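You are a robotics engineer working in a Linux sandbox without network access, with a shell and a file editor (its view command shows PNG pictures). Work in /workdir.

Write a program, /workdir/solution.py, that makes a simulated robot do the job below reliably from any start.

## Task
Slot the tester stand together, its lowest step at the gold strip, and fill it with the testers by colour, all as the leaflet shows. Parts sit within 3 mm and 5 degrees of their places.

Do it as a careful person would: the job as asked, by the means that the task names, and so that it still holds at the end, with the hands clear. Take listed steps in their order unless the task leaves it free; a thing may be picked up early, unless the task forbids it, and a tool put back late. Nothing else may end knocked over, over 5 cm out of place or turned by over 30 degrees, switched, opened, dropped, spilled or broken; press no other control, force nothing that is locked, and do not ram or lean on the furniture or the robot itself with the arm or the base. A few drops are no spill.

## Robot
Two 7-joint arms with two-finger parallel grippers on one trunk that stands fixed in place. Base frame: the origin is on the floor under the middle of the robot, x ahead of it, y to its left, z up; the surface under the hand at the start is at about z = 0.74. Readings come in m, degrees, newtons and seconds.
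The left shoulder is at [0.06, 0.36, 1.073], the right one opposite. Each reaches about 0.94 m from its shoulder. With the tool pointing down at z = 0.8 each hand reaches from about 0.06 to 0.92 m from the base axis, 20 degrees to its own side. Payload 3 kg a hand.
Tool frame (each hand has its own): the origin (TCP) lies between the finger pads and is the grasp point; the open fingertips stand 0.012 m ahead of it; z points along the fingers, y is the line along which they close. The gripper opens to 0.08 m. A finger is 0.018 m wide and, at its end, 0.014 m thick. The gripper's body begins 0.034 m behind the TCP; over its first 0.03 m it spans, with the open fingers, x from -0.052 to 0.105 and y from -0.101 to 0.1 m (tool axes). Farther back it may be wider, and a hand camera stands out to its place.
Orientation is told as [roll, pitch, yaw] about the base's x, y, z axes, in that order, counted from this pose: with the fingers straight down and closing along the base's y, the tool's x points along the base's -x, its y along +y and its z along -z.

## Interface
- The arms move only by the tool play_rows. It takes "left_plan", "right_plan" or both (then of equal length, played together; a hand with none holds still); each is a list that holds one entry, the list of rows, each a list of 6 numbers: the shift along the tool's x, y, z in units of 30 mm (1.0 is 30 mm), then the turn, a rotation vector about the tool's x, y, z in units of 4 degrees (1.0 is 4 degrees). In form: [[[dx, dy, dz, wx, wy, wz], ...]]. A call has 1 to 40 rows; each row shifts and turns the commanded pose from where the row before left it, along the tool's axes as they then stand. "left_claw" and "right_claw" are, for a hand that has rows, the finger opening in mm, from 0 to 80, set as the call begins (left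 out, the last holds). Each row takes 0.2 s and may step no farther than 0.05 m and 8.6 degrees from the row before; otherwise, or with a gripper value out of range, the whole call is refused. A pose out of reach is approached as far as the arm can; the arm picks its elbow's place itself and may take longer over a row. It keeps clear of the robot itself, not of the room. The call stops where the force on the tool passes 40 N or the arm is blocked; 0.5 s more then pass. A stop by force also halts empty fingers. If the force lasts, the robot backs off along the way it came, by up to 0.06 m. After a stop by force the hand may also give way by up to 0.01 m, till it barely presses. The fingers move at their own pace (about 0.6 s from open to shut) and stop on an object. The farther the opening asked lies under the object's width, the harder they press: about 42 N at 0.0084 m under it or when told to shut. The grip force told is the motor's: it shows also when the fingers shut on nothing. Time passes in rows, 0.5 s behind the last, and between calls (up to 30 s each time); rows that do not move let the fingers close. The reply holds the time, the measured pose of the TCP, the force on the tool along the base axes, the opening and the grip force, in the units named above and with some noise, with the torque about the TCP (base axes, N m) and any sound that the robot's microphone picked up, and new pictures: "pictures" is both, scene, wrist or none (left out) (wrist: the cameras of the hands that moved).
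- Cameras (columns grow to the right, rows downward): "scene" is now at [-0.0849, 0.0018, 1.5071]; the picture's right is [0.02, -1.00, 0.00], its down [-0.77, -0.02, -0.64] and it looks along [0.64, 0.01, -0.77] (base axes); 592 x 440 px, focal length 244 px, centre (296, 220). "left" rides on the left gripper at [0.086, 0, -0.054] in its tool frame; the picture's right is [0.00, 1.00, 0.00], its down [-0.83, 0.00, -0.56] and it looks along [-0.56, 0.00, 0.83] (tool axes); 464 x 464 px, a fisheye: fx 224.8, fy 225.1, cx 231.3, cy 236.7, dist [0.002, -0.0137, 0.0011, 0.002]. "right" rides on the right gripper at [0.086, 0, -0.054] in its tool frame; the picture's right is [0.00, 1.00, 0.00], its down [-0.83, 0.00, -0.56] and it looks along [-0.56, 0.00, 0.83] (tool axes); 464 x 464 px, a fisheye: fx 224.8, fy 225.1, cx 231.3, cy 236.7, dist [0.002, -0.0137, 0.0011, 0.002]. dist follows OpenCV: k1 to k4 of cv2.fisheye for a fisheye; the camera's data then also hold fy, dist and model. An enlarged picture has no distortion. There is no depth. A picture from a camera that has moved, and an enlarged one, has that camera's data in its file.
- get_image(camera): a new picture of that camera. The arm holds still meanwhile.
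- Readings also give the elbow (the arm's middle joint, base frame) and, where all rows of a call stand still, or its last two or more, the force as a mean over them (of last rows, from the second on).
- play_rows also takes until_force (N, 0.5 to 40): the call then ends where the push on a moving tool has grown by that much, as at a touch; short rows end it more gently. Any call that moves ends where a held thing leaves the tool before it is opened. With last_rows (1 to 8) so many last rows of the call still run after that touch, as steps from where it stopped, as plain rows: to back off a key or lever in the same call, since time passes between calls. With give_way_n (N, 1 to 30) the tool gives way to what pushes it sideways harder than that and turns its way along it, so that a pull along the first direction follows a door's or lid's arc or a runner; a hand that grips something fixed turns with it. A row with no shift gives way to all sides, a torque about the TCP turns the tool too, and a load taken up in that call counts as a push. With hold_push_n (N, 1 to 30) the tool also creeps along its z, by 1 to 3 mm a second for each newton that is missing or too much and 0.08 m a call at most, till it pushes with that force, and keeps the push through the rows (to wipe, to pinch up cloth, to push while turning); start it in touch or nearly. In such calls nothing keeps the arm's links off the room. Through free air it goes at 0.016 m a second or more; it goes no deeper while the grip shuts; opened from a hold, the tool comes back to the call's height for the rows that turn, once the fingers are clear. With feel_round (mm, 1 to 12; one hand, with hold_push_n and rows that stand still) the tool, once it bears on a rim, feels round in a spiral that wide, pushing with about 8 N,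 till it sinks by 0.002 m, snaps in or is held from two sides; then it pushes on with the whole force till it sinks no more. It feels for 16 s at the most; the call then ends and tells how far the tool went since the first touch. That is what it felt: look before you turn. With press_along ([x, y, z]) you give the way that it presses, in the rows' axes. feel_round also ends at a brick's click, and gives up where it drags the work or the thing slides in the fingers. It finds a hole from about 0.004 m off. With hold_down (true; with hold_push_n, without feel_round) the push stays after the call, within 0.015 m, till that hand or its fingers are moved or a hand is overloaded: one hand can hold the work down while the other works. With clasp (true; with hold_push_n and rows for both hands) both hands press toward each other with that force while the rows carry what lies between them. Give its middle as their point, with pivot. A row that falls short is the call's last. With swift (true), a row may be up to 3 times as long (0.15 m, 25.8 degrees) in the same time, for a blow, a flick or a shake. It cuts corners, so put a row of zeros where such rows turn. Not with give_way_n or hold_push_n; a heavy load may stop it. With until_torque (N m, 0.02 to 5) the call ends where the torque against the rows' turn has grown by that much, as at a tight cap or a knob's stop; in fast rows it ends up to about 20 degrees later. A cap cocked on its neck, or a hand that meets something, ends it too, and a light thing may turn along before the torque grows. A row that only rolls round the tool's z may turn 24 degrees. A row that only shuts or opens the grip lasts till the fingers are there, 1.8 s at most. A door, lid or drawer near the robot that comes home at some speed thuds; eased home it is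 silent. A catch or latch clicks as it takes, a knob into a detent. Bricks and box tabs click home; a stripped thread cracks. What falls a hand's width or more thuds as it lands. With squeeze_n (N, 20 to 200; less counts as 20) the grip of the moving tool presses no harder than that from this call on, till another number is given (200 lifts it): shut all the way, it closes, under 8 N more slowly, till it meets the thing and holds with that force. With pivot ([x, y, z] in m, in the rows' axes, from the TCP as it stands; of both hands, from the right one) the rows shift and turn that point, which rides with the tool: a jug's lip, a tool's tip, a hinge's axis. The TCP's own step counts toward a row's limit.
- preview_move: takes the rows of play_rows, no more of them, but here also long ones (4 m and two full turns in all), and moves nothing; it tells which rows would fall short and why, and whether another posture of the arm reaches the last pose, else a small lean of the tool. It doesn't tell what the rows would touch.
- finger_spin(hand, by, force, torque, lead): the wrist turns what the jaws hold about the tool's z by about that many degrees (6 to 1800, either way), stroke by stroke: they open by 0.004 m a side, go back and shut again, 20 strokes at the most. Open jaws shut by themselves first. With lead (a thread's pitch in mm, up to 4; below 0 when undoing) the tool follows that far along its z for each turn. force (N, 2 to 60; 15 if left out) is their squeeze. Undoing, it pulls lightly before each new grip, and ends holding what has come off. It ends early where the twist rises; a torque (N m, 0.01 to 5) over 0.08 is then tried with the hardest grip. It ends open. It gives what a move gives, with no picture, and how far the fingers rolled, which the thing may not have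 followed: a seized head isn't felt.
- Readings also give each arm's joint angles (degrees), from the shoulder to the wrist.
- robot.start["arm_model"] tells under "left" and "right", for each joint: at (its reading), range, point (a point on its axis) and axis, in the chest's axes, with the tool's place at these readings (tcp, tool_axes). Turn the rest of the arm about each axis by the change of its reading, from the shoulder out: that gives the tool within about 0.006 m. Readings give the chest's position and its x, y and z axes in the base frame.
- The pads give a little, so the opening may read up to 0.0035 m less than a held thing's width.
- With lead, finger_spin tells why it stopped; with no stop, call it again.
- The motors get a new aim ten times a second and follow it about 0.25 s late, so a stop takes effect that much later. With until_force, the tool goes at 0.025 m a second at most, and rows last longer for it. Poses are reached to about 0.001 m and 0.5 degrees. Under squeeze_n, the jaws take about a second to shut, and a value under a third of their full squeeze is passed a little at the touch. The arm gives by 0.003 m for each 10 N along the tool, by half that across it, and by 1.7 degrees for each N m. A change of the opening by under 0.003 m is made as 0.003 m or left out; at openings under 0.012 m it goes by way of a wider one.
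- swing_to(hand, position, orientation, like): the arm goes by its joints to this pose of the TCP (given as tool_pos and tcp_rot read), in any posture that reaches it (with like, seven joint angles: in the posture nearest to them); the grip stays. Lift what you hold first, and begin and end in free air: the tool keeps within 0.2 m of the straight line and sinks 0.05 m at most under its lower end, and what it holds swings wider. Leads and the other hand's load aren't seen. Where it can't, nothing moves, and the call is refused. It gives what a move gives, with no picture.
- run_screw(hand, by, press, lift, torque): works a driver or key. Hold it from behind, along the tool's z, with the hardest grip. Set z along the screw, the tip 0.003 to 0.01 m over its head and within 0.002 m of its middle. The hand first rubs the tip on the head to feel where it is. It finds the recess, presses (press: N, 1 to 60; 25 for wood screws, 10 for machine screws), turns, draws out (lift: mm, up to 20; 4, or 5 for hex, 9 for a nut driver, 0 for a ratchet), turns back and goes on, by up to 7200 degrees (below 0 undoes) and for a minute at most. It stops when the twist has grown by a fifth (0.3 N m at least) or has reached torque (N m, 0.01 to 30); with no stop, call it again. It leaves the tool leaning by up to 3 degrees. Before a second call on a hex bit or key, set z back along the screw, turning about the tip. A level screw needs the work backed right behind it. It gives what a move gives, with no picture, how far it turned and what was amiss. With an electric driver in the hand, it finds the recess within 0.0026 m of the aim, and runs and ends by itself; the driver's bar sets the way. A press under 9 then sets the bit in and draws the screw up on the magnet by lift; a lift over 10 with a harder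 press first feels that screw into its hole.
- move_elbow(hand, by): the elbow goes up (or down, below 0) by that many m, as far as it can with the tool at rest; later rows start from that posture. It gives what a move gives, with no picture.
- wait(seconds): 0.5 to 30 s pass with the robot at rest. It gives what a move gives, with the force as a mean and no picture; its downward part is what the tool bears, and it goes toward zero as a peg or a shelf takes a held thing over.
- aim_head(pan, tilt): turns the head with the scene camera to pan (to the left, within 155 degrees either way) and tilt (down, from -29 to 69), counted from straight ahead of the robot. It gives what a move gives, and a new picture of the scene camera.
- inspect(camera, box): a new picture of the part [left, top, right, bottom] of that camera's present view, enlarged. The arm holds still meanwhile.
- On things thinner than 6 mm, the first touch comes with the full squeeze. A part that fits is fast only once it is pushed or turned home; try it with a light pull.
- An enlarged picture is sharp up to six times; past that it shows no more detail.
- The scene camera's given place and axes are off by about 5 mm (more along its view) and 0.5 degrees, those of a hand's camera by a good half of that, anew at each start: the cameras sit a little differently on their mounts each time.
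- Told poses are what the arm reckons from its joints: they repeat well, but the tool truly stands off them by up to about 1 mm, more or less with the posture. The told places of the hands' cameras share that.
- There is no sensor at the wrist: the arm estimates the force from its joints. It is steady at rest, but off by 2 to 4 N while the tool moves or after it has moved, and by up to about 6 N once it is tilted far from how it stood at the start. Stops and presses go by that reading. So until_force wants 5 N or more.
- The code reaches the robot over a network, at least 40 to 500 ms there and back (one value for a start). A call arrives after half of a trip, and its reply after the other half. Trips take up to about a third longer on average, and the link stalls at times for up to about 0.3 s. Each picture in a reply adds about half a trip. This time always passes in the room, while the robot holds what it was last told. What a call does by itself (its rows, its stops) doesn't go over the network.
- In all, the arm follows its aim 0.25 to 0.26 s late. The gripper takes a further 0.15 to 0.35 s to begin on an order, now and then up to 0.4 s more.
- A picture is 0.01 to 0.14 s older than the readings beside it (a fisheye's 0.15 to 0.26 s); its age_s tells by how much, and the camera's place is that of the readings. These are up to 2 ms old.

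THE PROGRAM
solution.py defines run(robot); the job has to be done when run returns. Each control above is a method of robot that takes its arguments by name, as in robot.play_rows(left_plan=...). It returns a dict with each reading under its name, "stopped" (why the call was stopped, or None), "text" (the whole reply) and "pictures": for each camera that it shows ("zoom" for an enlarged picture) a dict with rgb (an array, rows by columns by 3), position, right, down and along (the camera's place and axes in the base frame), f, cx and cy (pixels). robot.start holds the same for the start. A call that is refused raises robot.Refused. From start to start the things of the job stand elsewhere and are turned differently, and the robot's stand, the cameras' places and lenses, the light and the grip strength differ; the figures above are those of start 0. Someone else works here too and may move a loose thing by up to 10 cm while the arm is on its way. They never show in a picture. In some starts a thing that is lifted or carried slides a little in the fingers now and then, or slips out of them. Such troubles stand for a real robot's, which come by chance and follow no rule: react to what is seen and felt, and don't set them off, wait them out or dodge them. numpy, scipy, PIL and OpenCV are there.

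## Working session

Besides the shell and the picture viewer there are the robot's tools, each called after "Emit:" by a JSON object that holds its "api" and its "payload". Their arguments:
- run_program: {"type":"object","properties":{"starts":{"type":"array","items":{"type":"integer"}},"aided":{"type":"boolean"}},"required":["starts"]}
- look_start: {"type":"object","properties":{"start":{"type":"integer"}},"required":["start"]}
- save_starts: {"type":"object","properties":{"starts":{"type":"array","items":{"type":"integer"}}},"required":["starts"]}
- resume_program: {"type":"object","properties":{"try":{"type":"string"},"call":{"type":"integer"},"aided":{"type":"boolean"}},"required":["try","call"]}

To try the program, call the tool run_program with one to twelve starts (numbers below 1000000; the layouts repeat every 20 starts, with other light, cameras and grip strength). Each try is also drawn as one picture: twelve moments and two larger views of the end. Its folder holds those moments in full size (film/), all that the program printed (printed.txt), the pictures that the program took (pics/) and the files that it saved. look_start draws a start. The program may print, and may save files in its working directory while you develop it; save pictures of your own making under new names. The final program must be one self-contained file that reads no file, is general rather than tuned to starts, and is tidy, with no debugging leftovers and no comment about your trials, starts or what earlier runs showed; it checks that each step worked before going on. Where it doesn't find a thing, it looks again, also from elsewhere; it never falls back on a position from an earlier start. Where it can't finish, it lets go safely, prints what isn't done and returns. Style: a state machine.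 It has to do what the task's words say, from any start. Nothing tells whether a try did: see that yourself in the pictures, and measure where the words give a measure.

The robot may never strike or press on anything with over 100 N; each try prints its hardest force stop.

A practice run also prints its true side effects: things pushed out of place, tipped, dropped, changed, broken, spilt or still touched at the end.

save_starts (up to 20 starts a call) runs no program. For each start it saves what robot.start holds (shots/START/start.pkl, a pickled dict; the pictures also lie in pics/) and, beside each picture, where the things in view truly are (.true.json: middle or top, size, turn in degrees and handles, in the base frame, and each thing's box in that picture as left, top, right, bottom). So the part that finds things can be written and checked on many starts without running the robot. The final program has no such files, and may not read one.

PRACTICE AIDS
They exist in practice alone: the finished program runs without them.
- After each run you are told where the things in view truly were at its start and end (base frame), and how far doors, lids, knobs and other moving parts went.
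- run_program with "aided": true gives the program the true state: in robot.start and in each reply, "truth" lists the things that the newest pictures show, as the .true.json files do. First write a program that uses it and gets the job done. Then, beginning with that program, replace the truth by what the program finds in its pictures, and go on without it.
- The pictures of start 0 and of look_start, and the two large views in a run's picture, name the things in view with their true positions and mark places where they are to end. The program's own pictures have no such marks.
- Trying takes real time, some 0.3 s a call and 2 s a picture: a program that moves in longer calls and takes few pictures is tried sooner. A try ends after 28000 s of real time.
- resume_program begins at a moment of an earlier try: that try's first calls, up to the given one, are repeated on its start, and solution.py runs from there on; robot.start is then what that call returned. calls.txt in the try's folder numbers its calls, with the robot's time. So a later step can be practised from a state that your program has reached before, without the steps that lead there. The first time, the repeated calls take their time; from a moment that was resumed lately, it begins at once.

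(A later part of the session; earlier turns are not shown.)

```bash
cd /workdir; ls; ls src dev; wc -l src/*.py; cat dev/build.sh; ls runs | tail -15
```

```text
dev
pics
runs
shots
solution.py
src
start0
tmp
dev:
build.sh
dbg.py
drop.py
drop2.py
drop3.py
exp1.py
exp2.py
exp3.py
exp_tab.py
flat.py
hook15.py
knock.py
lg.sh
lib0.py
log.py
mont.py
ortho.py
parts_only.py
resume.sh
shelves_only.py
stand.py
stop1.py
sum.sh
topple.py
truth.py

src:
00_head.py
10_shapes.py
20_vision.py
25_finding.py
30_kinematics.py
40_arms.py
50_world.py
60_planning.py
70_job.py
   100 src/00_head.py
   237 src/10_shapes.py
   243 src/20_vision.py
   176 src/25_finding.py
    93 src/30_kinematics.py
   135 src/40_arms.py
   395 src/50_world.py
   289 src/60_planning.py
   480 src/70_job.py
  2148 total
#!/bin/bash
# usage: build.sh [extra dev files...]
cd /workdir; cat src/*.py "$@" > solution.py; python3 -c "import ast;ast.parse(open('solution.py').read())" && wc -l solution.py
055_start361
055_start362
055_start363
056_start364
056_start365
056_start366
056_start367
056_start368
056_start369
056_start370
056_start371
056_start372
056_start373
056_start374
056_start375
```

```bash
cd /workdir; cat src/00_head.py src/10_shapes.py
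```

```text
"""Slot the tester stand together and fill it with the testers, as its leaflet shows.

The job runs as a state machine (class Job). Things are found by their colours and then measured by
fitting their edges in the pictures; each one is measured again in the fingers and in its seat.
Lengths are in millimetres and angles in degrees; a pose is a 4 x 4 matrix in the base frame.
"""
from dataclasses import dataclass
from functools import cache, cached_property
from itertools import product

import cv2
import numpy as np
from scipy.optimize import least_squares
from scipy.spatial import cKDTree
from scipy.spatial.transform import Rotation

TABLE_Z = 740.0


# ---------------------------------------------------------------------------------------------------
# Poses
# ---------------------------------------------------------------------------------------------------

def frame(position=(0, 0, 0), axes=None):
    pose = np.eye(4)
    pose[:3, 3] = position
    if axes is not None:
        pose[:3, :3] = axes
    return pose


def shift(x=0.0, y=0.0, z=0.0):
    return frame((x, y, z))


def turn(x=0.0, y=0.0, z=0.0):
    """A turn by a rotation vector."""
    return frame(axes=Rotation.from_rotvec([x, y, z], degrees=True).as_matrix())


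def nudge(change):
    """The pose for six numbers: a shift and a rotation vector."""
    return shift(*change[:3]) @ turn(*change[3:6])


def change_of(pose):
    """The six numbers of a pose; the reverse of nudge."""
    return np.r_[pose[:3, 3], Rotation.from_matrix(pose[:3, :3]).as_rotvec(degrees=True)]


def inverse(pose):
    return np.linalg.inv(pose)


def apply(pose, points):
    return np.asarray(points, float) @ pose[:3, :3].T + pose[:3, 3]


def yaw_of(pose):
    """How far a pose is turned about the vertical, judged by its y axis."""
    return np.degrees(np.arctan2(-pose[0, 1], pose[1, 1]))


def tilt_of(pose):
    return np.degrees(np.arccos(np.clip(pose[2, 2], -1, 1)))


def raised(pose, height):
    return shift(z=height) @ pose


def distance(a, b):
    return float(np.linalg.norm(a[:3, 3] - b[:3, 3]))


def angle_between(a, b):
    return float(np.linalg.norm(change_of(inverse(a) @ b)[3:]))


def unit(vectors):
    vectors = np.asarray(vectors, float)
    return vectors / np.maximum(np.linalg.norm(vectors, axis=-1, keepdims=True), 1e-9)


def grid(*axes):
    return np.stack(np.meshgrid(*axes, indexing="ij"), -1).reshape(-1, len(axes))


def slab(x0, x1, y0, y1, z, step=22):
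    return grid(*[np.linspace(a, b, int((b - a) / step) + 1) for a, b in ((x0, x1), (y0, y1))], [z])


def circle(radius, count=24, centre=(0, 0)):
    angles = np.arange(count) * 2 * np.pi / count
    return np.c_[np.cos(angles), np.sin(angles)] * radius + centre


def rectangle(x0, x1, y0, y1):
    return np.array([(x0, y0), (x1, y0), (x1, y1), (x0, y1)], float)


# ---------------------------------------------------------------------------------------------------
# Shapes: edges for the cameras, solids for hiding and for keeping clear
# ---------------------------------------------------------------------------------------------------

@dataclass
class Solid:
    """A box, its upright edges rounded by radius (a cylinder where it has no width of its own)."""
    pose: np.ndarray
    half: np.ndarray
    radius: float = 0.0

    def moved(self, pose):
        return Solid(pose @ self.pose, self.half, self.radius)

    @property
    def extent(self):
        return self.half + (self.radius, self.radius, 0)

    def distance(self, points):
        excess = np.abs((points - self.pose[:3, 3]) @ self.pose[:3, :3]) - self.half
        x, y, z = excess[..., 0], excess[..., 1], excess[..., 2]
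        side = np.hypot(np.maximum(x, 0), np.maximum(y, 0)) + np.minimum(np.maximum(x, y), 0) - self.radius
        return np.hypot(np.maximum(side, 0), np.maximum(z, 0)) + np.minimum(np.maximum(side, z), 0)

    def hides(self, eye, points, grow=0.0):
        """Which of the points lie behind this solid as seen from eye."""
        start = (eye - self.pose[:3, 3]) @ self.pose[:3, :3]
        ray = (points - eye) @ self.pose[:3, :3]
        ray = np.where(np.abs(ray) < 1e-9, 1e-9, ray)
        near, far = (-self.extent - grow - start) / ray, (self.extent + grow - start) / ray
        enter, leave = np.minimum(near, far).max(-1), np.maximum(near, far).min(-1)
        return (enter < leave) & (enter < 1) & (leave > 0)

    def skin(self, step):
        """Points all over the surface."""
        points = grid(*[np.linspace(-e, e, int(np.ceil(2 * e / step)) + 1) for e in self.extent])
        points = points[(np.abs(points) > self.extent - 1e-6).any(1)]
        if self.radius:
            points[:, :2] *= np.minimum(1, self.radius / np.maximum(np.hypot(*points[:, :2].T), 1e-6))[:, None]
        return apply(self.pose, points)


def box(x0, x1, y0, y1, z0, z1):
    low, high = np.array([x0, y0, z0], float), np.array([x1, y1, z1], float)
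    return Solid(frame((low + high) / 2), np.abs(high - low) / 2)


def cylinder(radius, z0, z1):
    return Solid(shift(z=(z0 + z1) / 2), np.array([0, 0, abs(z1 - z0) / 2]), radius)


def moved(solids, pose):
    return [solid.moved(pose) for solid in solids]


def clearance(points, solids):
    """The least distance from each set of points (last axis but one) to the solids."""
    least = np.full(points.shape[:-2], 200.0)
    low, high = points.reshape(-1, 3).min(0), points.reshape(-1, 3).max(0)
    for solid in solids:
        reach = np.abs(solid.pose[:3, :3]) @ solid.extent + 100
        if (solid.pose[:3, 3] > low - reach).all() and (solid.pose[:3, 3] < high + reach).all():
            least = np.minimum(least, solid.distance(points).min(-1))
    return least


class Shape:
    """A flat-faced part. Each edge sample is a point, a tangent and the normals of its two faces."""

    def __init__(self, solids=()):
        self.solids = list(solids)
        self.samples = np.zeros((0, 4, 3))

    def line(self, a, b, face, other_face, step=4.0, least=1):
        a, b = np.array(a, float), np.array(b, float)
        count = max(least, int(np.linalg.norm(b - a) / step))
        shares = (np.arange(count) + 1) / (count + 1) if least > 1 else (np.arange(count) + 0.5) / count
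        rows = [(a + share * (b - a), unit(b - a), face, other_face) for share in shares]
        self.samples = np.concatenate([self.samples, np.array(rows, float)])

    def prism(self, outline, low, high, upright=False):
        """An anticlockwise outline in x, y drawn out along z, or (upright) one in x, z drawn out along y."""
        order = [0, 2, 1] if upright else [0, 1, 2]
        outline = np.array(outline, float)
        sides = np.roll(outline, -1, 0) - outline
        normals = np.c_[unit(sides[:, ::-1] * (1, -1)), np.zeros(len(sides))][:, order]
        axis = np.eye(3)[2][order]
        for i, (corner, side) in enumerate(zip(outline, sides)):
            ends = [np.r_[corner, level][order] for level in (low, high)]
            self.line(*ends, normals[i - 1], normals[i], step=3.0, least=4)
            if np.hypot(*side) > 4:
                for end, face in zip(ends, (-axis, axis)):
                    self.line(end, end + np.r_[side, 0][order], normals[i], face)
        return self

    def rim(self, outline, z, up=1):
        """The outline of an opening or an inlay in a level face."""
        for a, b in zip(outline, np.roll(outline, -1, 0)):
            self.line((*a, z), (*b, z), (0, 0, up), (0, 0, up), step=3.0)
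        return self

    def add(self, other, pose):
        samples = other.samples @ pose[:3, :3].T
        samples[:, 0] += pose[:3, 3]
        self.samples = np.concatenate([self.samples, samples])
        self.solids += moved(other.solids, pose)
        return self

    def edges(self, eye):
        """Points and tangents of the edges that show from eye."""
        points, tangents = self.samples[:, 0], self.samples[:, 1]
        facing = np.einsum("nk,nfk->nf", unit(eye - points), self.samples[:, 2:])
        grazing = (facing.min(1) > 0) & (facing.min(1) < 0.06)
        seen = (facing.max(1) > 0.01) & ~grazing
        for solid in self.solids:
            seen &= ~solid.hides(eye, points + 0.3 * self.samples[:, 2:].sum(1), grow=-0.1)
        return points[seen], tangents[seen]

    @cached_property
    def skin(self):
        return np.concatenate([solid.skin(10) for solid in self.solids])

    def overlaps(self, pose, solids):
        """Whether a good share of the part, at that pose, would lie inside the solids."""
        core = 0.9 * self.skin + 0.1 * self.skin.mean(0)
        return np.mean(clearance(apply(pose, core)[:, None], solids) < 0) > 0.15


class Turned(Shape):
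    """A round part, by its outline of (radius, z) from the foot up; its colour changes at the heights in bands."""

    def __init__(self, outline, bands, solids):
        super().__init__(solids)
        self.outline, self.bands = np.array(outline, float), bands
        self.radius, self.height = self.outline.max(0)

    def edges(self, eye):
        corners, sides = self.outline[:-1], np.diff(self.outline, axis=0)
        bearing, span = np.arctan2(eye[1], eye[0]), np.hypot(*eye[:2])
        slant = sides[:, 1] * corners[:, 0] + sides[:, 0] * (eye[2] - corners[:, 1])
        limbs = np.arccos(np.clip(slant / np.maximum(sides[:, 1] * span, 1e-6), -1, 1))  # how far round each side shows
        samples = [(0, 0, 0, 0, 0, 0)]  # radius, z and angle, and the tangent outward, upward and round
        for index, (corner, side, limb) in enumerate(zip(corners, sides, limbs)):
            count = int(np.hypot(*side) / 2.5 + 0.3) * (0.2 < limb < np.pi - 0.2)
            samples += [(*(corner + side * (k + 0.5) / count), way * limb, *unit(side), 0)
                        for k in range(count) for way in (-1, 1)]
            first, last = sorted((limbs[index - 1], limb))
            first = 0.0 if corner[1] in self.bands else first
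            count = int((last - first) * corner[0] / 1.5 + 0.5)
            samples += [(*corner, way * (first + (last - first) * (k + 0.5) / count), 0, 0, 1)
                        for k in range(count) for way in (-1, 1)]
        radius, z, angle, outward, upward, around = np.array(samples[1:]).T
        cos, sin = np.cos(bearing + angle), np.sin(bearing + angle)
        points = np.c_[radius * cos, radius * sin, z]
        tangents = np.c_[outward * cos - around * sin, outward * sin + around * cos, upward]
        rays = points[:, None] + unit(eye - points)[:, None] * np.arange(1, 90, 1.5)[:, None]
        inside = np.interp(rays[..., 2], self.outline[:, 1], self.outline[:, 0]) - np.hypot(rays[..., 0], rays[..., 1])
        seen = inside.max(1) < 0.2
        return points[seen], tangents[seen]


CHAMFER = 1.5
CHEEK_X = 108.3  # how far each cheek stands from the stand's middle
STEPS = ((-73, 20), (-15, 52), (43, 84))  # middle and height of the cheek's steps


def tab(middle, width, foot, height):
    """The outline of a chamfered tab, from right to left."""
    right, left, top, ease = middle + width / 2, middle - width / 2, foot + height, CHAMFER
    return [(right, foot), (right, top - ease), (right - ease, top),
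            (left + ease, top), (left, top - ease), (left, foot)]


def notch(middle, width, mouth, depth):
    """The outline of a notch with a chamfered mouth, from right to left; it opens upward if depth > 0."""
    right, left, ease = middle + width / 2, middle - width / 2, np.sign(depth) * CHAMFER
    return [(right + CHAMFER, mouth), (right, mouth - ease), (right, mouth - depth),
            (left, mouth - depth), (left, mouth - ease), (left - CHAMFER, mouth)]


def make_cheek():
    """x runs from the low front to the post at the back; z = 0 is the shoulder above the tenon."""
    outline = [(-102, 0), (-80, 0), (-80, -12.5), (-78.5, -14), (78.5, -14), (80, -12.5), (80, 0), (102, 0), (102, 135)]
    outline += notch(87, 7, 135, 22) + [(72, 135)]
    solids = [box(-80, 80, -4.5, 4.5, -14, 0), box(72, 102, -4.5, 4.5, 0, 135)]
    for middle, height in STEPS[::-1]:
        outline += [(middle + 29, height)] + (notch(5, 7, height, 20) if height == 52 else [])
        outline += tab(middle, 20, height, 12) + [(middle - 29, height)]
        solids += [box(middle - 29, middle + 29, -4.5, 4.5, 0, height),
                   box(middle - 10, middle + 10, -4.5, 4.5, height, height + 11)]
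    return Shape(solids).prism(outline, -4.5, 4.5, upright=True)


def make_board(height, notch_depth):
    """The brace or the sign, standing on its notched edge."""
    outline = [(-125, 0)] + notch(-CHEEK_X, 10, 0, -notch_depth)[::-1] + notch(CHEEK_X, 10, 0, -notch_depth)[::-1]
    outline += [(125, 0), (125, height), (-125, height)]
    return Shape([box(-125, 125, -3, 3, 0, height)]).prism(outline, -3, 3, upright=True)


def make_shelf(pockets, radius):
    shape = Shape([box(-125, 125, -27, 27, 0, 12)]).prism(rectangle(-125, 125, -27, 27), 0, 12)
    for x in (-CHEEK_X, CHEEK_X):
        hole = rectangle(x - 5, x + 5, -10.5, 10.5)
        shape.rim(hole, 12).rim(hole, 0, up=-1)
    for x in pockets:
        shape.rim(circle(radius, 32, (x, 0)), 12)
    return shape


def make_plinth():
    """z = 0 is the top; the gold strip runs along the front, at -y."""
    shape = Shape([box(-135, 135, -112, 112, -26, 0)]).prism(rectangle(-135, 135, -112, 112), -26, 0)
    for x in (-CHEEK_X, CHEEK_X):
        shape.rim(rectangle(x - 5, x + 5, -75.5, 85.5), 0)
    shape.rim(rectangle(-90, 90, -110, -100), 0)
    x, y, z = shape.samples[:, 0].T
    shape.samples = shape.samples[(y > -111) | (abs(x) > 94) | (z < -1)]  # the strip outshines the edge beside it
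    return shape


BOTTLE_POCKETS, POT_POCKETS = (-75, -25, 25, 75), (-64.1, 0, 64.1)
PLINTH, CHEEK, BRACE, SIGN = make_plinth(), make_cheek(), make_board(40, 20), make_board(110, 14)
BOTTLE_SHELF, POT_SHELF = make_shelf(BOTTLE_POCKETS, 14.85), make_shelf(POT_POCKETS, 21)
BOTTLE = [(0, 0), (13.1, 0), (13.8, 0.7), (13.8, 51.5), (9.5, 57), (9.5, 58)]
SPRAY = Turned(BOTTLE + [(9.5, 69.2), (9.6, 87), (8.6, 88), (0, 88)], (58, 69.2),
               [cylinder(14, 0, 55), cylinder(9.5, 55, 88)])
DROPPER = Turned(BOTTLE + [(9.5, 70), (5.1, 70), (5.1, 77), (5.8, 84), (5.2, 88.3), (2.5, 89.2), (0, 89.2)], (58, 70),
                 [cylinder(14, 0, 55), cylinder(9.5, 55, 70), cylinder(6, 70, 89)])
POT = Turned([(0, 0), (18.7, 0), (20.2, 1.5), (20.2, 40), (19.2, 41), (0, 41)], (), [cylinder(20, 0, 41)])
RACK = Shape([box(-135, 135, -95, 95, -20, 0)]).prism(rectangle(-135, 135, -95, 95), -20, 0)
RACK_SLOTS = ((CHEEK, shift(y=75)), (CHEEK, shift(y=25)), (BRACE, shift(0, -25, -14)), (SIGN, shift(0, -75, -14)))

LEAFLET_FACE = turn(y=30)
LEAFLET = Shape([box(0, 195, -212, 212, 0, 4), box(35, 195, -212, 212, 0, 45)])
LEAFLET.add(Shape([box(0, 40, -212, 212, 0, 304)]).prism(rectangle(0, 4, -212, 212), 0, 304), LEAFLET_FACE)
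```

```bash
cd /workdir; cat src/20_vision.py src/25_finding.py
```

```text
# ---------------------------------------------------------------------------------------------------
# Pictures
# ---------------------------------------------------------------------------------------------------

TABLE_RGB = np.array([116, 140, 165], np.float32) / 255
# Hue, saturation and brightness of each material, once a picture is balanced on the table's blue.
COLOURS = {
    "table": (210, 0.30, 0.60), "shade": (212, 0.30, 0.38), "wood": (39, 0.40, 0.68), "walnut": (23, 0.37, 0.32),
    "rack": (31, 0.48, 0.42), "sign": (110, 0.18, 0.20), "white": (60, 0.04, 0.80), "grey": (60, 0.04, 0.50),
    "yellow": (45, 0.69, 0.72), "green": (112, 0.32, 0.58), "pink": (340, 0.29, 0.72), "purple": (264, 0.44, 0.52),
    "teal": (178, 0.55, 0.52), "black": (220, 0.06, 0.21), "brown": (17, 0.52, 0.33), "red": (2, 0.63, 0.50),
    "orange": (28, 0.70, 0.72), "blue": (228, 0.55, 0.48),
}


def sample(image, pixels):
    """The image's values at an array of pixels with three axes; 0 outside."""
    pixels = np.clip(pixels, -1e4, 1e4).astype(np.float32)
    return cv2.remap(image, pixels[..., 0], pixels[..., 1], cv2.INTER_LINEAR)


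class View:
    """A picture, with the pose of its camera and the solids of the hand that carries it."""

    def __init__(self, picture, correction=np.eye(4), hand=()):
        self.rgb = np.asarray(picture["rgb"], np.float32) / 255
        axes = np.array([picture["right"], picture["down"], picture["along"]], float).T
        self.told = frame(np.array(picture["position"]) * 1000, Rotation.from_matrix(axes).as_matrix())
        self.pose = self.told @ correction
        self.focal = np.array([picture["f"], picture.get("fy", picture["f"])], float)
        self.centre = np.array([picture["cx"], picture["cy"]], float)
        self.distortion = picture["dist"] if picture.get("model") == "fisheye" else None
        self.size = np.array(self.rgb.shape[1::-1])
        self.hand = list(hand)

    @property
    def eye(self):
        return self.pose[:3, 3]

    def project(self, points):
        """Pixels of points that are given in the camera's axes."""
        if self.distortion is None:
            return self.centre + self.focal * points[..., :2] / np.maximum(points[..., 2:], 1e-3)
        radius = np.maximum(np.hypot(points[..., 0], points[..., 1]), 1e-9)
        angle = np.minimum(np.arctan2(radius, points[..., 2]), 1.5)
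        bent = angle * (1 + sum(k * angle ** (2 * i + 2) for i, k in enumerate(self.distortion)))
        return self.centre + self.focal * points[..., :2] * (bent / radius)[..., None]

    def pixels(self, points):
        return self.project(apply(inverse(self.pose), points))

    def contains(self, pixels, margin=3):
        inside = ((pixels > margin) & (pixels < self.size - 1 - margin)).all(-1)
        if self.distortion is not None:
            inside &= np.linalg.norm(pixels - self.centre, axis=-1) < self.size[0] / 2 + 14 - margin
        return inside

    def shows(self, points, blockers):
        """Which of the points are in sight."""
        seen = sample(self.free, self.pixels(points)[None])[0] > 0.99
        for solid in blockers:
            seen &= ~solid.hides(self.eye, points + unit(self.eye - points), grow=-0.2)
        return seen

    def share(self, materials):
        return sum(self.materials[name] for name in materials) * self.free

    @cached_property
    def free(self):
        """1 where the picture shows the room, 0 where it shows the hand or nothing."""
        mask = self.contains(grid(*map(np.arange, self.size)), 0).reshape(self.size).T.astype(np.uint8).copy()
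        for solid in self.hand:
            points = solid.skin(8)
            for piece in np.array_split(points[np.argsort(self.pixels(points)[:, 0])], 1 + len(points) // 150):
                cv2.fillConvexPoly(mask, cv2.convexHull(self.pixels(piece).round().astype(np.int32)), 0)
        return cv2.erode(mask, np.ones((7, 7), np.uint8)).astype(np.float32)

    @cached_property
    def gradient(self):
        """The change of each colour along x and y, as a share of the brightness round about."""
        smooth, level = (cv2.GaussianBlur(self.rgb, (0, 0), blur) for blur in (0.8, 6))
        return [cv2.Sobel(smooth, cv2.CV_32F, dx, 1 - dx, scale=1 / 8) / (level + 0.12) for dx in (1, 0)]

    @cached_property
    def balanced(self):
        """The picture scaled so that the table has its own blue."""
        pixels = self.pixels(grid(np.arange(300, 800, 8), np.arange(-550, 550, 8), [TABLE_Z]))[None]
        seen = sample(self.rgb, pixels)[sample(self.free, pixels) > 0.99]
        blueness = (seen[:, 2] - seen[:, 0]) / (seen.sum(1) + 0.1)
        if len(seen) < 30:
            return self.rgb
        table = seen[blueness > np.percentile(blueness, 90) - 0.045]
        return cv2.GaussianBlur(self.rgb, (0, 0), 0.6) * TABLE_RGB / np.median(table, 0)

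    @cached_property
    def materials(self):
        """For each material, how likely each pixel shows it."""
        hue, saturation, brightness = cv2.split(cv2.cvtColor(self.balanced.astype(np.float32), cv2.COLOR_RGB2HSV))
        hue, brightness = np.radians(hue), np.log(brightness + 0.04)
        likely = {}
        for name, (h, s, v) in COLOURS.items():
            off_hue = 2 * saturation * s * (1 - np.cos(hue - np.float32(np.radians(h)))) / 0.055 ** 2
            off_saturation = ((saturation - s) / (0.05 + 0.1 * s)) ** 2
            off_brightness = ((brightness - np.float32(np.log(v + 0.04))) / 0.24) ** 2
            likely[name] = (1 + (off_hue + off_saturation + off_brightness) / 8) ** -5
        total = sum(likely.values()) + 0.002
        return {name: (value / total).astype(np.float32) for name, value in likely.items()}


# ---------------------------------------------------------------------------------------------------
# Measuring things, by their edges
# ---------------------------------------------------------------------------------------------------

@dataclass
class Fit:
    pose: np.ndarray
    quality: float  # the share of the expected edges that the pictures show
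    count: int      # how many edge samples were expected
    shown: float = 1.0  # their share of those that would show if nothing hid them

    def beats(self, other):
        """Whether this fit is clearly the better one."""
        return self.quality > other.quality + 0.1 and self.quality * self.count > 1.15 * other.quality * other.count


def edge_profiles(view, pixels, normals, reach):
    """The strength (0 to 1) of edges found across each expected edge, and their exact offsets."""
    offsets = np.arange(-reach - 1, reach + 2)
    line = pixels[:, None] + offsets[:, None] * normals[:, None]
    tangents = normals[:, ::-1] * (1, -1)
    gx, gy = (sum(sample(part, line + along * tangents[:, None]) for along in (-1.5, 0, 1.5)) / 3
              for part in view.gradient)
    across, along = (np.linalg.norm(gx * way[:, :1, None] + gy * way[:, 1:, None], axis=-1)
                     for way in (normals, tangents))
    before, here, after = across[:, :-2], across[:, 1:-1], across[:, 2:]
    clean = np.maximum(here - 1.5 * along[:, 1:-1], 0) ** 2
    strength = clean / (clean + 0.025 ** 2) * (here > before) * (here >= after) * view.contains(line[:, 1:-1])
    return strength, offsets[1:-1] + 0.5 * (after - before) / np.maximum(2 * here - before - after, 1e-9)


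def gather_edges(shape, views, placing, guess, spread, blockers):
    """For the shape's edges in sight: how they move with each unknown, and the edges found near them."""
    found = []
    for view in views:
        to_camera = placing(guess, view)
        points, tangents = shape.edges(inverse(to_camera)[:3, 3])
        pixels = view.project(apply(to_camera, points))
        ways = view.project(apply(to_camera, points + 0.1 * tangents)) - pixels
        lengths = np.linalg.norm(ways, axis=1) * np.linalg.norm(apply(to_camera, points), axis=1)
        seen = view.contains(pixels) & (lengths > 0.02 * view.focal[0])  # an edge seen end-on tells nothing
        in_room = apply(view.pose @ to_camera, points)
        for solid in list(blockers) + view.hand:
            seen &= ~solid.hides(view.eye, in_room + 1.0 * unit(view.eye - in_room), grow=-0.2)
        if seen.any():
            points, pixels, normals = points[seen], pixels[seen], unit(ways[seen, ::-1] * (1, -1))
            nudged = [view.project(apply(placing(guess + 0.01 * step, view), points)) for step in np.eye(len(guess))]
            slopes = [((there - pixels) * normals).sum(1) * 100 for there in nudged]
            found.append((view, pixels, normals, np.array(slopes).T))
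    if not found:
        return None
    slopes = np.concatenate([item[3] for item in found])
    reach = int(np.clip(2.2 * np.percentile(np.linalg.norm(slopes * spread, axis=1), 85), 5, 60))
    profiles = [edge_profiles(view, pixels, normals, reach) for view, pixels, normals, _ in found]
    return slopes, np.concatenate([p[0] for p in profiles]), np.concatenate([p[1] for p in profiles])


def best_jump(slopes, strength, spread, guess, prior):
    """The change of the unknowns that lays most expected edges on found ones, by narrowing random trials."""
    random = np.random.default_rng(0)
    chosen = random.permutation(len(slopes))[:450]
    slopes, strength, reach = slopes[chosen], strength[chosen].astype(np.float32), strength.shape[1] // 2
    width = max(1.0, 0.2 * np.median(np.linalg.norm(slopes * spread, axis=1)))
    seeds, scatter = np.zeros((1, len(spread))), spread
    for _ in range(5):
        trials = seeds[random.integers(len(seeds), size=2500)] + random.normal(size=(2500, len(spread))) * scatter
        trials = np.concatenate([seeds, trials])
        padded = np.pad(strength, ((0, 0), (int(3 * width) + 2,) * 2))
        near = np.max([np.roll(padded, k, 1) * np.exp(-0.5 * (k / width) ** 2)
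                       for k in range(-int(2.5 * width), int(2.5 * width) + 1)], 0)
        columns = np.clip((trials @ slopes.T + reach + int(3 * width) + 2.5).astype(int), 0, near.shape[1] - 1)
        scores = near[np.arange(len(slopes)), columns].mean(1) - 0.002 * (((guess + trials) / prior) ** 2).sum(1)
        seeds = trials[np.argsort(-scores)[:25]]
        scatter, width = scatter * 0.45, max(0.9, width * 0.7)
    return seeds[0]


def fit_edges(shape, views, placing, prior, blockers=(), jumps=2):
    """Fit unknowns, expected near 0 within prior, where placing(unknowns, view) puts the shape in a camera."""
    prior = np.maximum(np.array(prior, float), 1e-4)
    guess = np.zeros(len(prior))
    for share in [1, 0.4, 0.4][:jumps] + [0, 0]:
        edges = gather_edges(shape, views, placing, guess, prior * share, blockers)
        if edges is None or len(edges[0]) < 12:
            return guess, 0.0, 0
        slopes, strength, offsets = edges
        change = best_jump(slopes, strength, prior * share, guess, prior) if share else np.zeros(len(prior))
        for width in (1.5, 1.0, 0.8, 0.7, 0.7):
            misses = offsets - (slopes @ change)[:, None]
            match = strength * np.exp(-0.5 * (misses / width) ** 2)
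            weights, misses = match.max(1), misses[np.arange(len(match)), match.argmax(1)]
            weighted = slopes.T * weights * min(1, 400 / len(weights))  # samples along an edge err alike
            change += np.linalg.solve(weighted @ slopes + np.diag(prior ** -2.0),
                                      weighted @ misses - (guess + change) / prior ** 2)
        guess, matched = guess + change, (np.abs(misses) < 1.0) & (weights > 0.15)
    telling = slopes[:, :2] ** 2 + 1e-9  # a shape that is off along one way still matches the edges that run that way
    return guess, float(min(matched.mean(), 0.2 + (matched @ telling / telling.sum(0)).min())), len(matched)


def fit_pose(shape, views, pose, prior, blockers=(), pivot=np.eye(4), jumps=2):
    """Measure a thing expected at pose; prior tells how far it may be off along and about the pivot's axes."""
    def placed(change):
        return pose @ pivot @ nudge(change) @ inverse(pivot)

    change, quality, count = fit_edges(shape, views, lambda change, view: inverse(view.pose) @ placed(change),
                                       prior, blockers, jumps)
    unhidden = max(len(shape.edges(apply(inverse(placed(change)), view.eye))[0]) for view in views)
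    return Fit(placed(change), quality, count, count / max(unhidden, 1))


def fit_camera(shots, plinth, camera_prior, play, blockers):
    """Correct a camera by its shots of the plinth, each a list of views from one place; the plinth may be off by play.

    Sets the views right, and gives the camera's correction and the plinth's fit.
    """
    def placing(change, view):
        return inverse(view.told @ nudge(change[:6])) @ plinth @ nudge(change[6:])

    def misses(change):
        return np.r_[np.ravel([apply(placing(change, shot[0]), corners) - there for shot, there in zip(shots, seen)]),
                     change / prior]

    prior = np.array([*camera_prior, play, play, 0.5, 1e-3, 1e-3, play / 4])
    corners, views = slab(-135, 135, -112, 112, 0, 200), sum(shots, [])
    fits = [fit_pose(PLINTH, shot, plinth, (10, 10, 5, 0.4, 0.4, 1.5), blockers, jumps=3) for shot in shots]
    seen = [apply(inverse(shot[0].pose) @ fit.pose, corners) for shot, fit in zip(shots, fits)]
    rough = least_squares(misses, np.zeros(12), x_scale=prior).x
    fine, quality, count = fit_edges(PLINTH, views, lambda change, view: placing(rough + change, view),
                                     prior, blockers, jumps=0)
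    change = rough + fine
    for view in views:
        view.pose = view.told @ nudge(change[:6])
    return nudge(change[:6]), Fit(plinth @ nudge(change[6:] * (1, 1, 0, 0, 0, 1)), quality, count)

# ---------------------------------------------------------------------------------------------------
# Finding things, by colour first
# ---------------------------------------------------------------------------------------------------

CELL = 4.0


@dataclass
class Looks:
    """How a thing shows on the table: patches of (materials, weight, points) that count for or against it."""
    shape: Shape
    rest: np.ndarray  # the shape's pose over its spot on the table
    yaws: range
    patches: list
    least_quality: float = 0.0  # of the edges' fit

    def __post_init__(self):
        self.patches = [(names.split(), weight, np.array(points, float)) for names, weight, points in self.patches]

    def matches(self, view, area, count):
        """The spots within the area, a convex outline, where the patches suit a picture best."""
        rim = int(max(np.hypot(*points[:, :2].T).max() for _, _, points in self.patches) / CELL) + 2
        xs, ys = (np.arange(low - rim * CELL, high + rim * CELL, CELL) for low, high in zip(area.min(0), area.max(0)))
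        rows, columns = len(xs) - 2 * rim, len(ys) - 2 * rim
        scores = np.zeros((len(self.yaws), rows, columns), np.float32)
        for materials, weight, points in self.patches:
            for z in np.unique(points[:, 2]):
                pixels = view.pixels(grid(xs, ys, [TABLE_Z + z])).reshape(len(xs), len(ys), 2)
                layer = sample(view.share(materials), pixels) * np.float32(weight / len(points))
                for score, yaw in zip(scores, self.yaws):
                    for i, j in (apply(turn(z=yaw), points[points[:, 2] == z])[:, :2] / CELL).round().astype(int) + rim:
                        score += layer[i:i + rows, j:j + columns]
        outline = ((area - area.min(0))[:, ::-1] / CELL).astype(np.int32)
        inside = cv2.fillConvexPoly(np.zeros_like(scores[0]), outline, 1)
        best, best_yaw = scores.max(0) * inside, scores.argmax(0)
        for _ in range(count):
            i, j = np.unravel_index(best.argmax(), best.shape)
            if best[i, j] > 0.2:
                yield shift(xs[i + rim], ys[j + rim], TABLE_Z) @ turn(z=self.yaws[best_yaw[i, j]])
            cv2.circle(best, (int(j), int(i)), int(30 / CELL), -1, -1)

    def score(self, views, spot, blockers):
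        """How well the patches suit all the pictures, leaving out what is hidden."""
        total = 0.0
        for materials, weight, points in self.patches:
            points = apply(spot, points)
            shares = [sample(view.share(materials), view.pixels(points)[None])[0] for view in views]
            shares = np.concatenate([share[view.shows(points, blockers)] for share, view in zip(shares, views)])
            total += weight * shares.sum() / max(len(shares), 0.5 * len(points))
        return total

    def find(self, views, blockers, area):
        """All likely places, the best first, as (merit, pose); none of them overlaps a blocker."""
        count = 10 if isinstance(self.shape, Turned) else 3
        spots, found = [spot for view in views for spot in self.matches(view, area, count)], []
        scored = sorted(((self.score(views, spot, blockers), spot) for spot in spots), key=lambda item: -item[0])
        for score, spot in scored:
            known = any(distance(spot @ self.rest, pose) < 20 for _, pose in found)
            if score > 0.25 and not known and not self.shape.overlaps(spot @ self.rest, blockers):
                prior = (5, 5, 0, 0, 0, 2.5 * (len(self.yaws) > 1))
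                fit = fit_pose(self.shape, views, spot @ self.rest, prior, blockers, pivot=inverse(self.rest))
                if fit.quality > self.least_quality:
                    found.append((score * fit.quality * min(1, 0.4 + fit.shown), fit.pose))
        return sorted(found, key=lambda item: -item[0])


def border(x, y, z):
    points = slab(-x, x, -y, y, z)
    return points[(np.abs(points[:, :2]) > (x - 1, y - 1)).any(1)]


def rings(radius, heights, count=6):
    return [(*point, z) for z in heights for point in circle(radius, count)]


def shelf_looks(shape, level=0):
    """A shelf that lies so high over the table."""
    rails = np.r_[slab(-120, 120, -22, -22, 12, 16), slab(-120, 120, 22, 22, 12, 16), slab(-100, 100, 0, 0, 12)]
    patches = [("wood yellow", 1, rails + (0, 0, level)), ("wood yellow", -0.7, border(134, 36, 12 + level))]
    return Looks(shape, shift(z=level), range(-90, 90, 4), patches)


def tester_looks(shape, materials):
    if shape is POT:
        inside, around = rings(13, (20, 40)) + rings(5, (40,)), rings(34, (20, 40), 10)
    else:
        inside, around = rings(7, (8, 48)) + rings(2, (76, 83)), rings(27, (8, 48, 83), 8)
    return Looks(shape, np.eye(4), range(1), [(materials, 1.2, inside), (materials, -1, around)], 0.44)


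def lying_looks(shape, materials):
    """A tester on its side, its top toward +x. A label may hide the colour of its lower half."""
    radius, half = shape.radius, shape.height / 2
    if shape is POT:
        top, body = grid([10, 14, 18], [-10, 0, 10], [radius]), grid([-16, -8], [-10, 0, 10], [radius])
    else:
        top, body = grid([31, 35, 39], [-2, 2], [radius]), grid([-39, 3], [-7, 0, 7], [radius])
    around = np.r_[grid([-half, 0, half], [-radius - 14, radius + 14], [radius]),
                   grid([-half - 14, half + 14], [0], [radius])]
    patches = [(materials, 0.6, top), (materials + " white" * (shape is POT), 0.6, body), (materials, -1, around)]
    return Looks(shape, shift(-half, 0, radius) @ turn(y=90), range(0, 360, 8), patches, 0.48)


def board_looks(shape, materials):
    """A board that has fallen on the table, the rack or the plinth: on its lower edge, or flat on either face."""
    rim = shape.samples[np.abs(shape.samples[:, 3, 1]) > 0.9][::7]
    outline, outward = rim[:, 0] * (1, 0, 1), rim[:, 2]
    top = outline[outward[:, 2] > 0.9]
    upright = [(1.2, top), (-0.35, top + (0, 10, 0)), (-0.35, top - (0, 10, 0))]
    flat = [(1, outline - 6 * outward), (-0.8, outline + 8 * outward)]
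    for level in (0, 20, 26):
        for roll, patches, step in ((0, upright, 2), (90, flat, 4), (-90, flat, 4)):
            rest = shift(z=level - apply(turn(x=roll), shape.skin)[:, 2].min()) @ turn(x=roll)
            yield Looks(shape, rest, range(0, 360, step),
                        [(materials, weight, apply(rest, points).round(1)) for weight, points in patches])


def loaded_rack():
    shape = Shape().add(RACK, np.eye(4))
    for part, slot in RACK_SLOTS:
        shape.add(part, slot)
    return shape


PLINTH_LOOKS = Looks(PLINTH, shift(z=26), range(-180, 180, 5), [
    ("walnut brown", 0.7, slab(-125, 125, -85, 102, 26, 30)), ("walnut brown", -0.6, border(150, 127, 26)),
    ("yellow wood orange", 0.4, slab(-80, 80, -105, -105, 26))])
RACK_LOOKS = Looks(loaded_rack(), shift(z=20), range(-180, 180, 5), [
    ("sign black", 0.6, grid(range(-115, 116, 23), [-75], [35, 60, 108])),
    ("rack wood walnut", 0.5, slab(-125, 125, -50, 85, 20, 30)), ("table shade", -0.5, border(127, 87, 20)),
    ("sign black", -0.6, grid([-140, 140], [-75], [35, 60, 108]))])
LEAFLET_LOOKS = Looks(LEAFLET, np.eye(4), range(-30, 31, 5), [
    ("white grey", 0.6, apply(LEAFLET_FACE, np.r_[grid([0], range(-200, 201, 25), [8]),
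                                                  grid([0], [-205, 205], [30, 60, 90])])),
    ("white grey", -0.6, slab(-14, -14, -200, 200, 0)), ("table shade", 0.2, grid([-10, 10, 30], [-235, 235], [0])),
    ("table shade", -1, apply(LEAFLET_FACE, grid([0], range(-200, 201, 40), [30, 90]))),
    ("walnut brown wood rack sign", 0.5, apply(LEAFLET_FACE, grid([0], range(-180, -39, 20), [45, 60, 75])))])


def fit_toppled(shape, views, slot, blockers):
    """The best fits of a board that has come down on the rack by its slot, and has fallen over to either side."""
    foot = shift(z=shape.skin[:, 2].min())
    starts = [raised(slot @ foot, 16) @ turn(x=roll) @ inverse(foot) for roll in range(-90, 91, 9)]
    rough = [fit_pose(shape, views, start, (8, 8, 6, 4, 2, 2), blockers, foot, jumps=3) for start in starts]
    return [fit_pose(shape, views, fit.pose, (3, 3, 3, 2, 2, 2), blockers)
            for fit in sorted(rough, key=lambda fit: -fit.quality)[:4]]


def shelf_kind(views, pose):
    """The shelf whose pockets suit the pictures best."""
    def quality(pockets, radius):
        rims = Shape()
        for x in pockets:
            rims.rim(circle(radius, 32, (x, 0)), 12)
        return fit_pose(rims, views, pose, (1, 1, 0, 0, 0, 0), jumps=0).quality

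    return POT_SHELF if quality(POT_POCKETS, 21) > quality(BOTTLE_POCKETS, 14.85) else BOTTLE_SHELF


def table_outline(view):
    """The convex outline of the table's top; seen at two levels, so that its side faces are left out."""
    xs, ys = np.arange(100, 1100, CELL), np.arange(-850, 850, CELL)
    levels = [grid(xs, ys, [z]).reshape(len(xs), len(ys), 3) for z in (TABLE_Z, TABLE_Z - 30)]
    outlines = []
    for points in levels:
        blue = sample(view.share(["table", "shade"]), view.pixels(points)) > 0.6
        wide = cv2.morphologyEx(blue.astype(np.uint8), cv2.MORPH_OPEN, np.ones((9, 9), np.uint8))
        outlines.append(cv2.convexHull(points[wide > 0][:, :2].astype(np.float32)))
    return overlap(*outlines)


def overlap(outline, other):
    """The outline of what two convex outlines have in common."""
    corners = cv2.intersectConvexConvex(np.float32(outline), np.float32(other))[1]
    return np.float32(outline) if corners is None else corners[:, 0]
```

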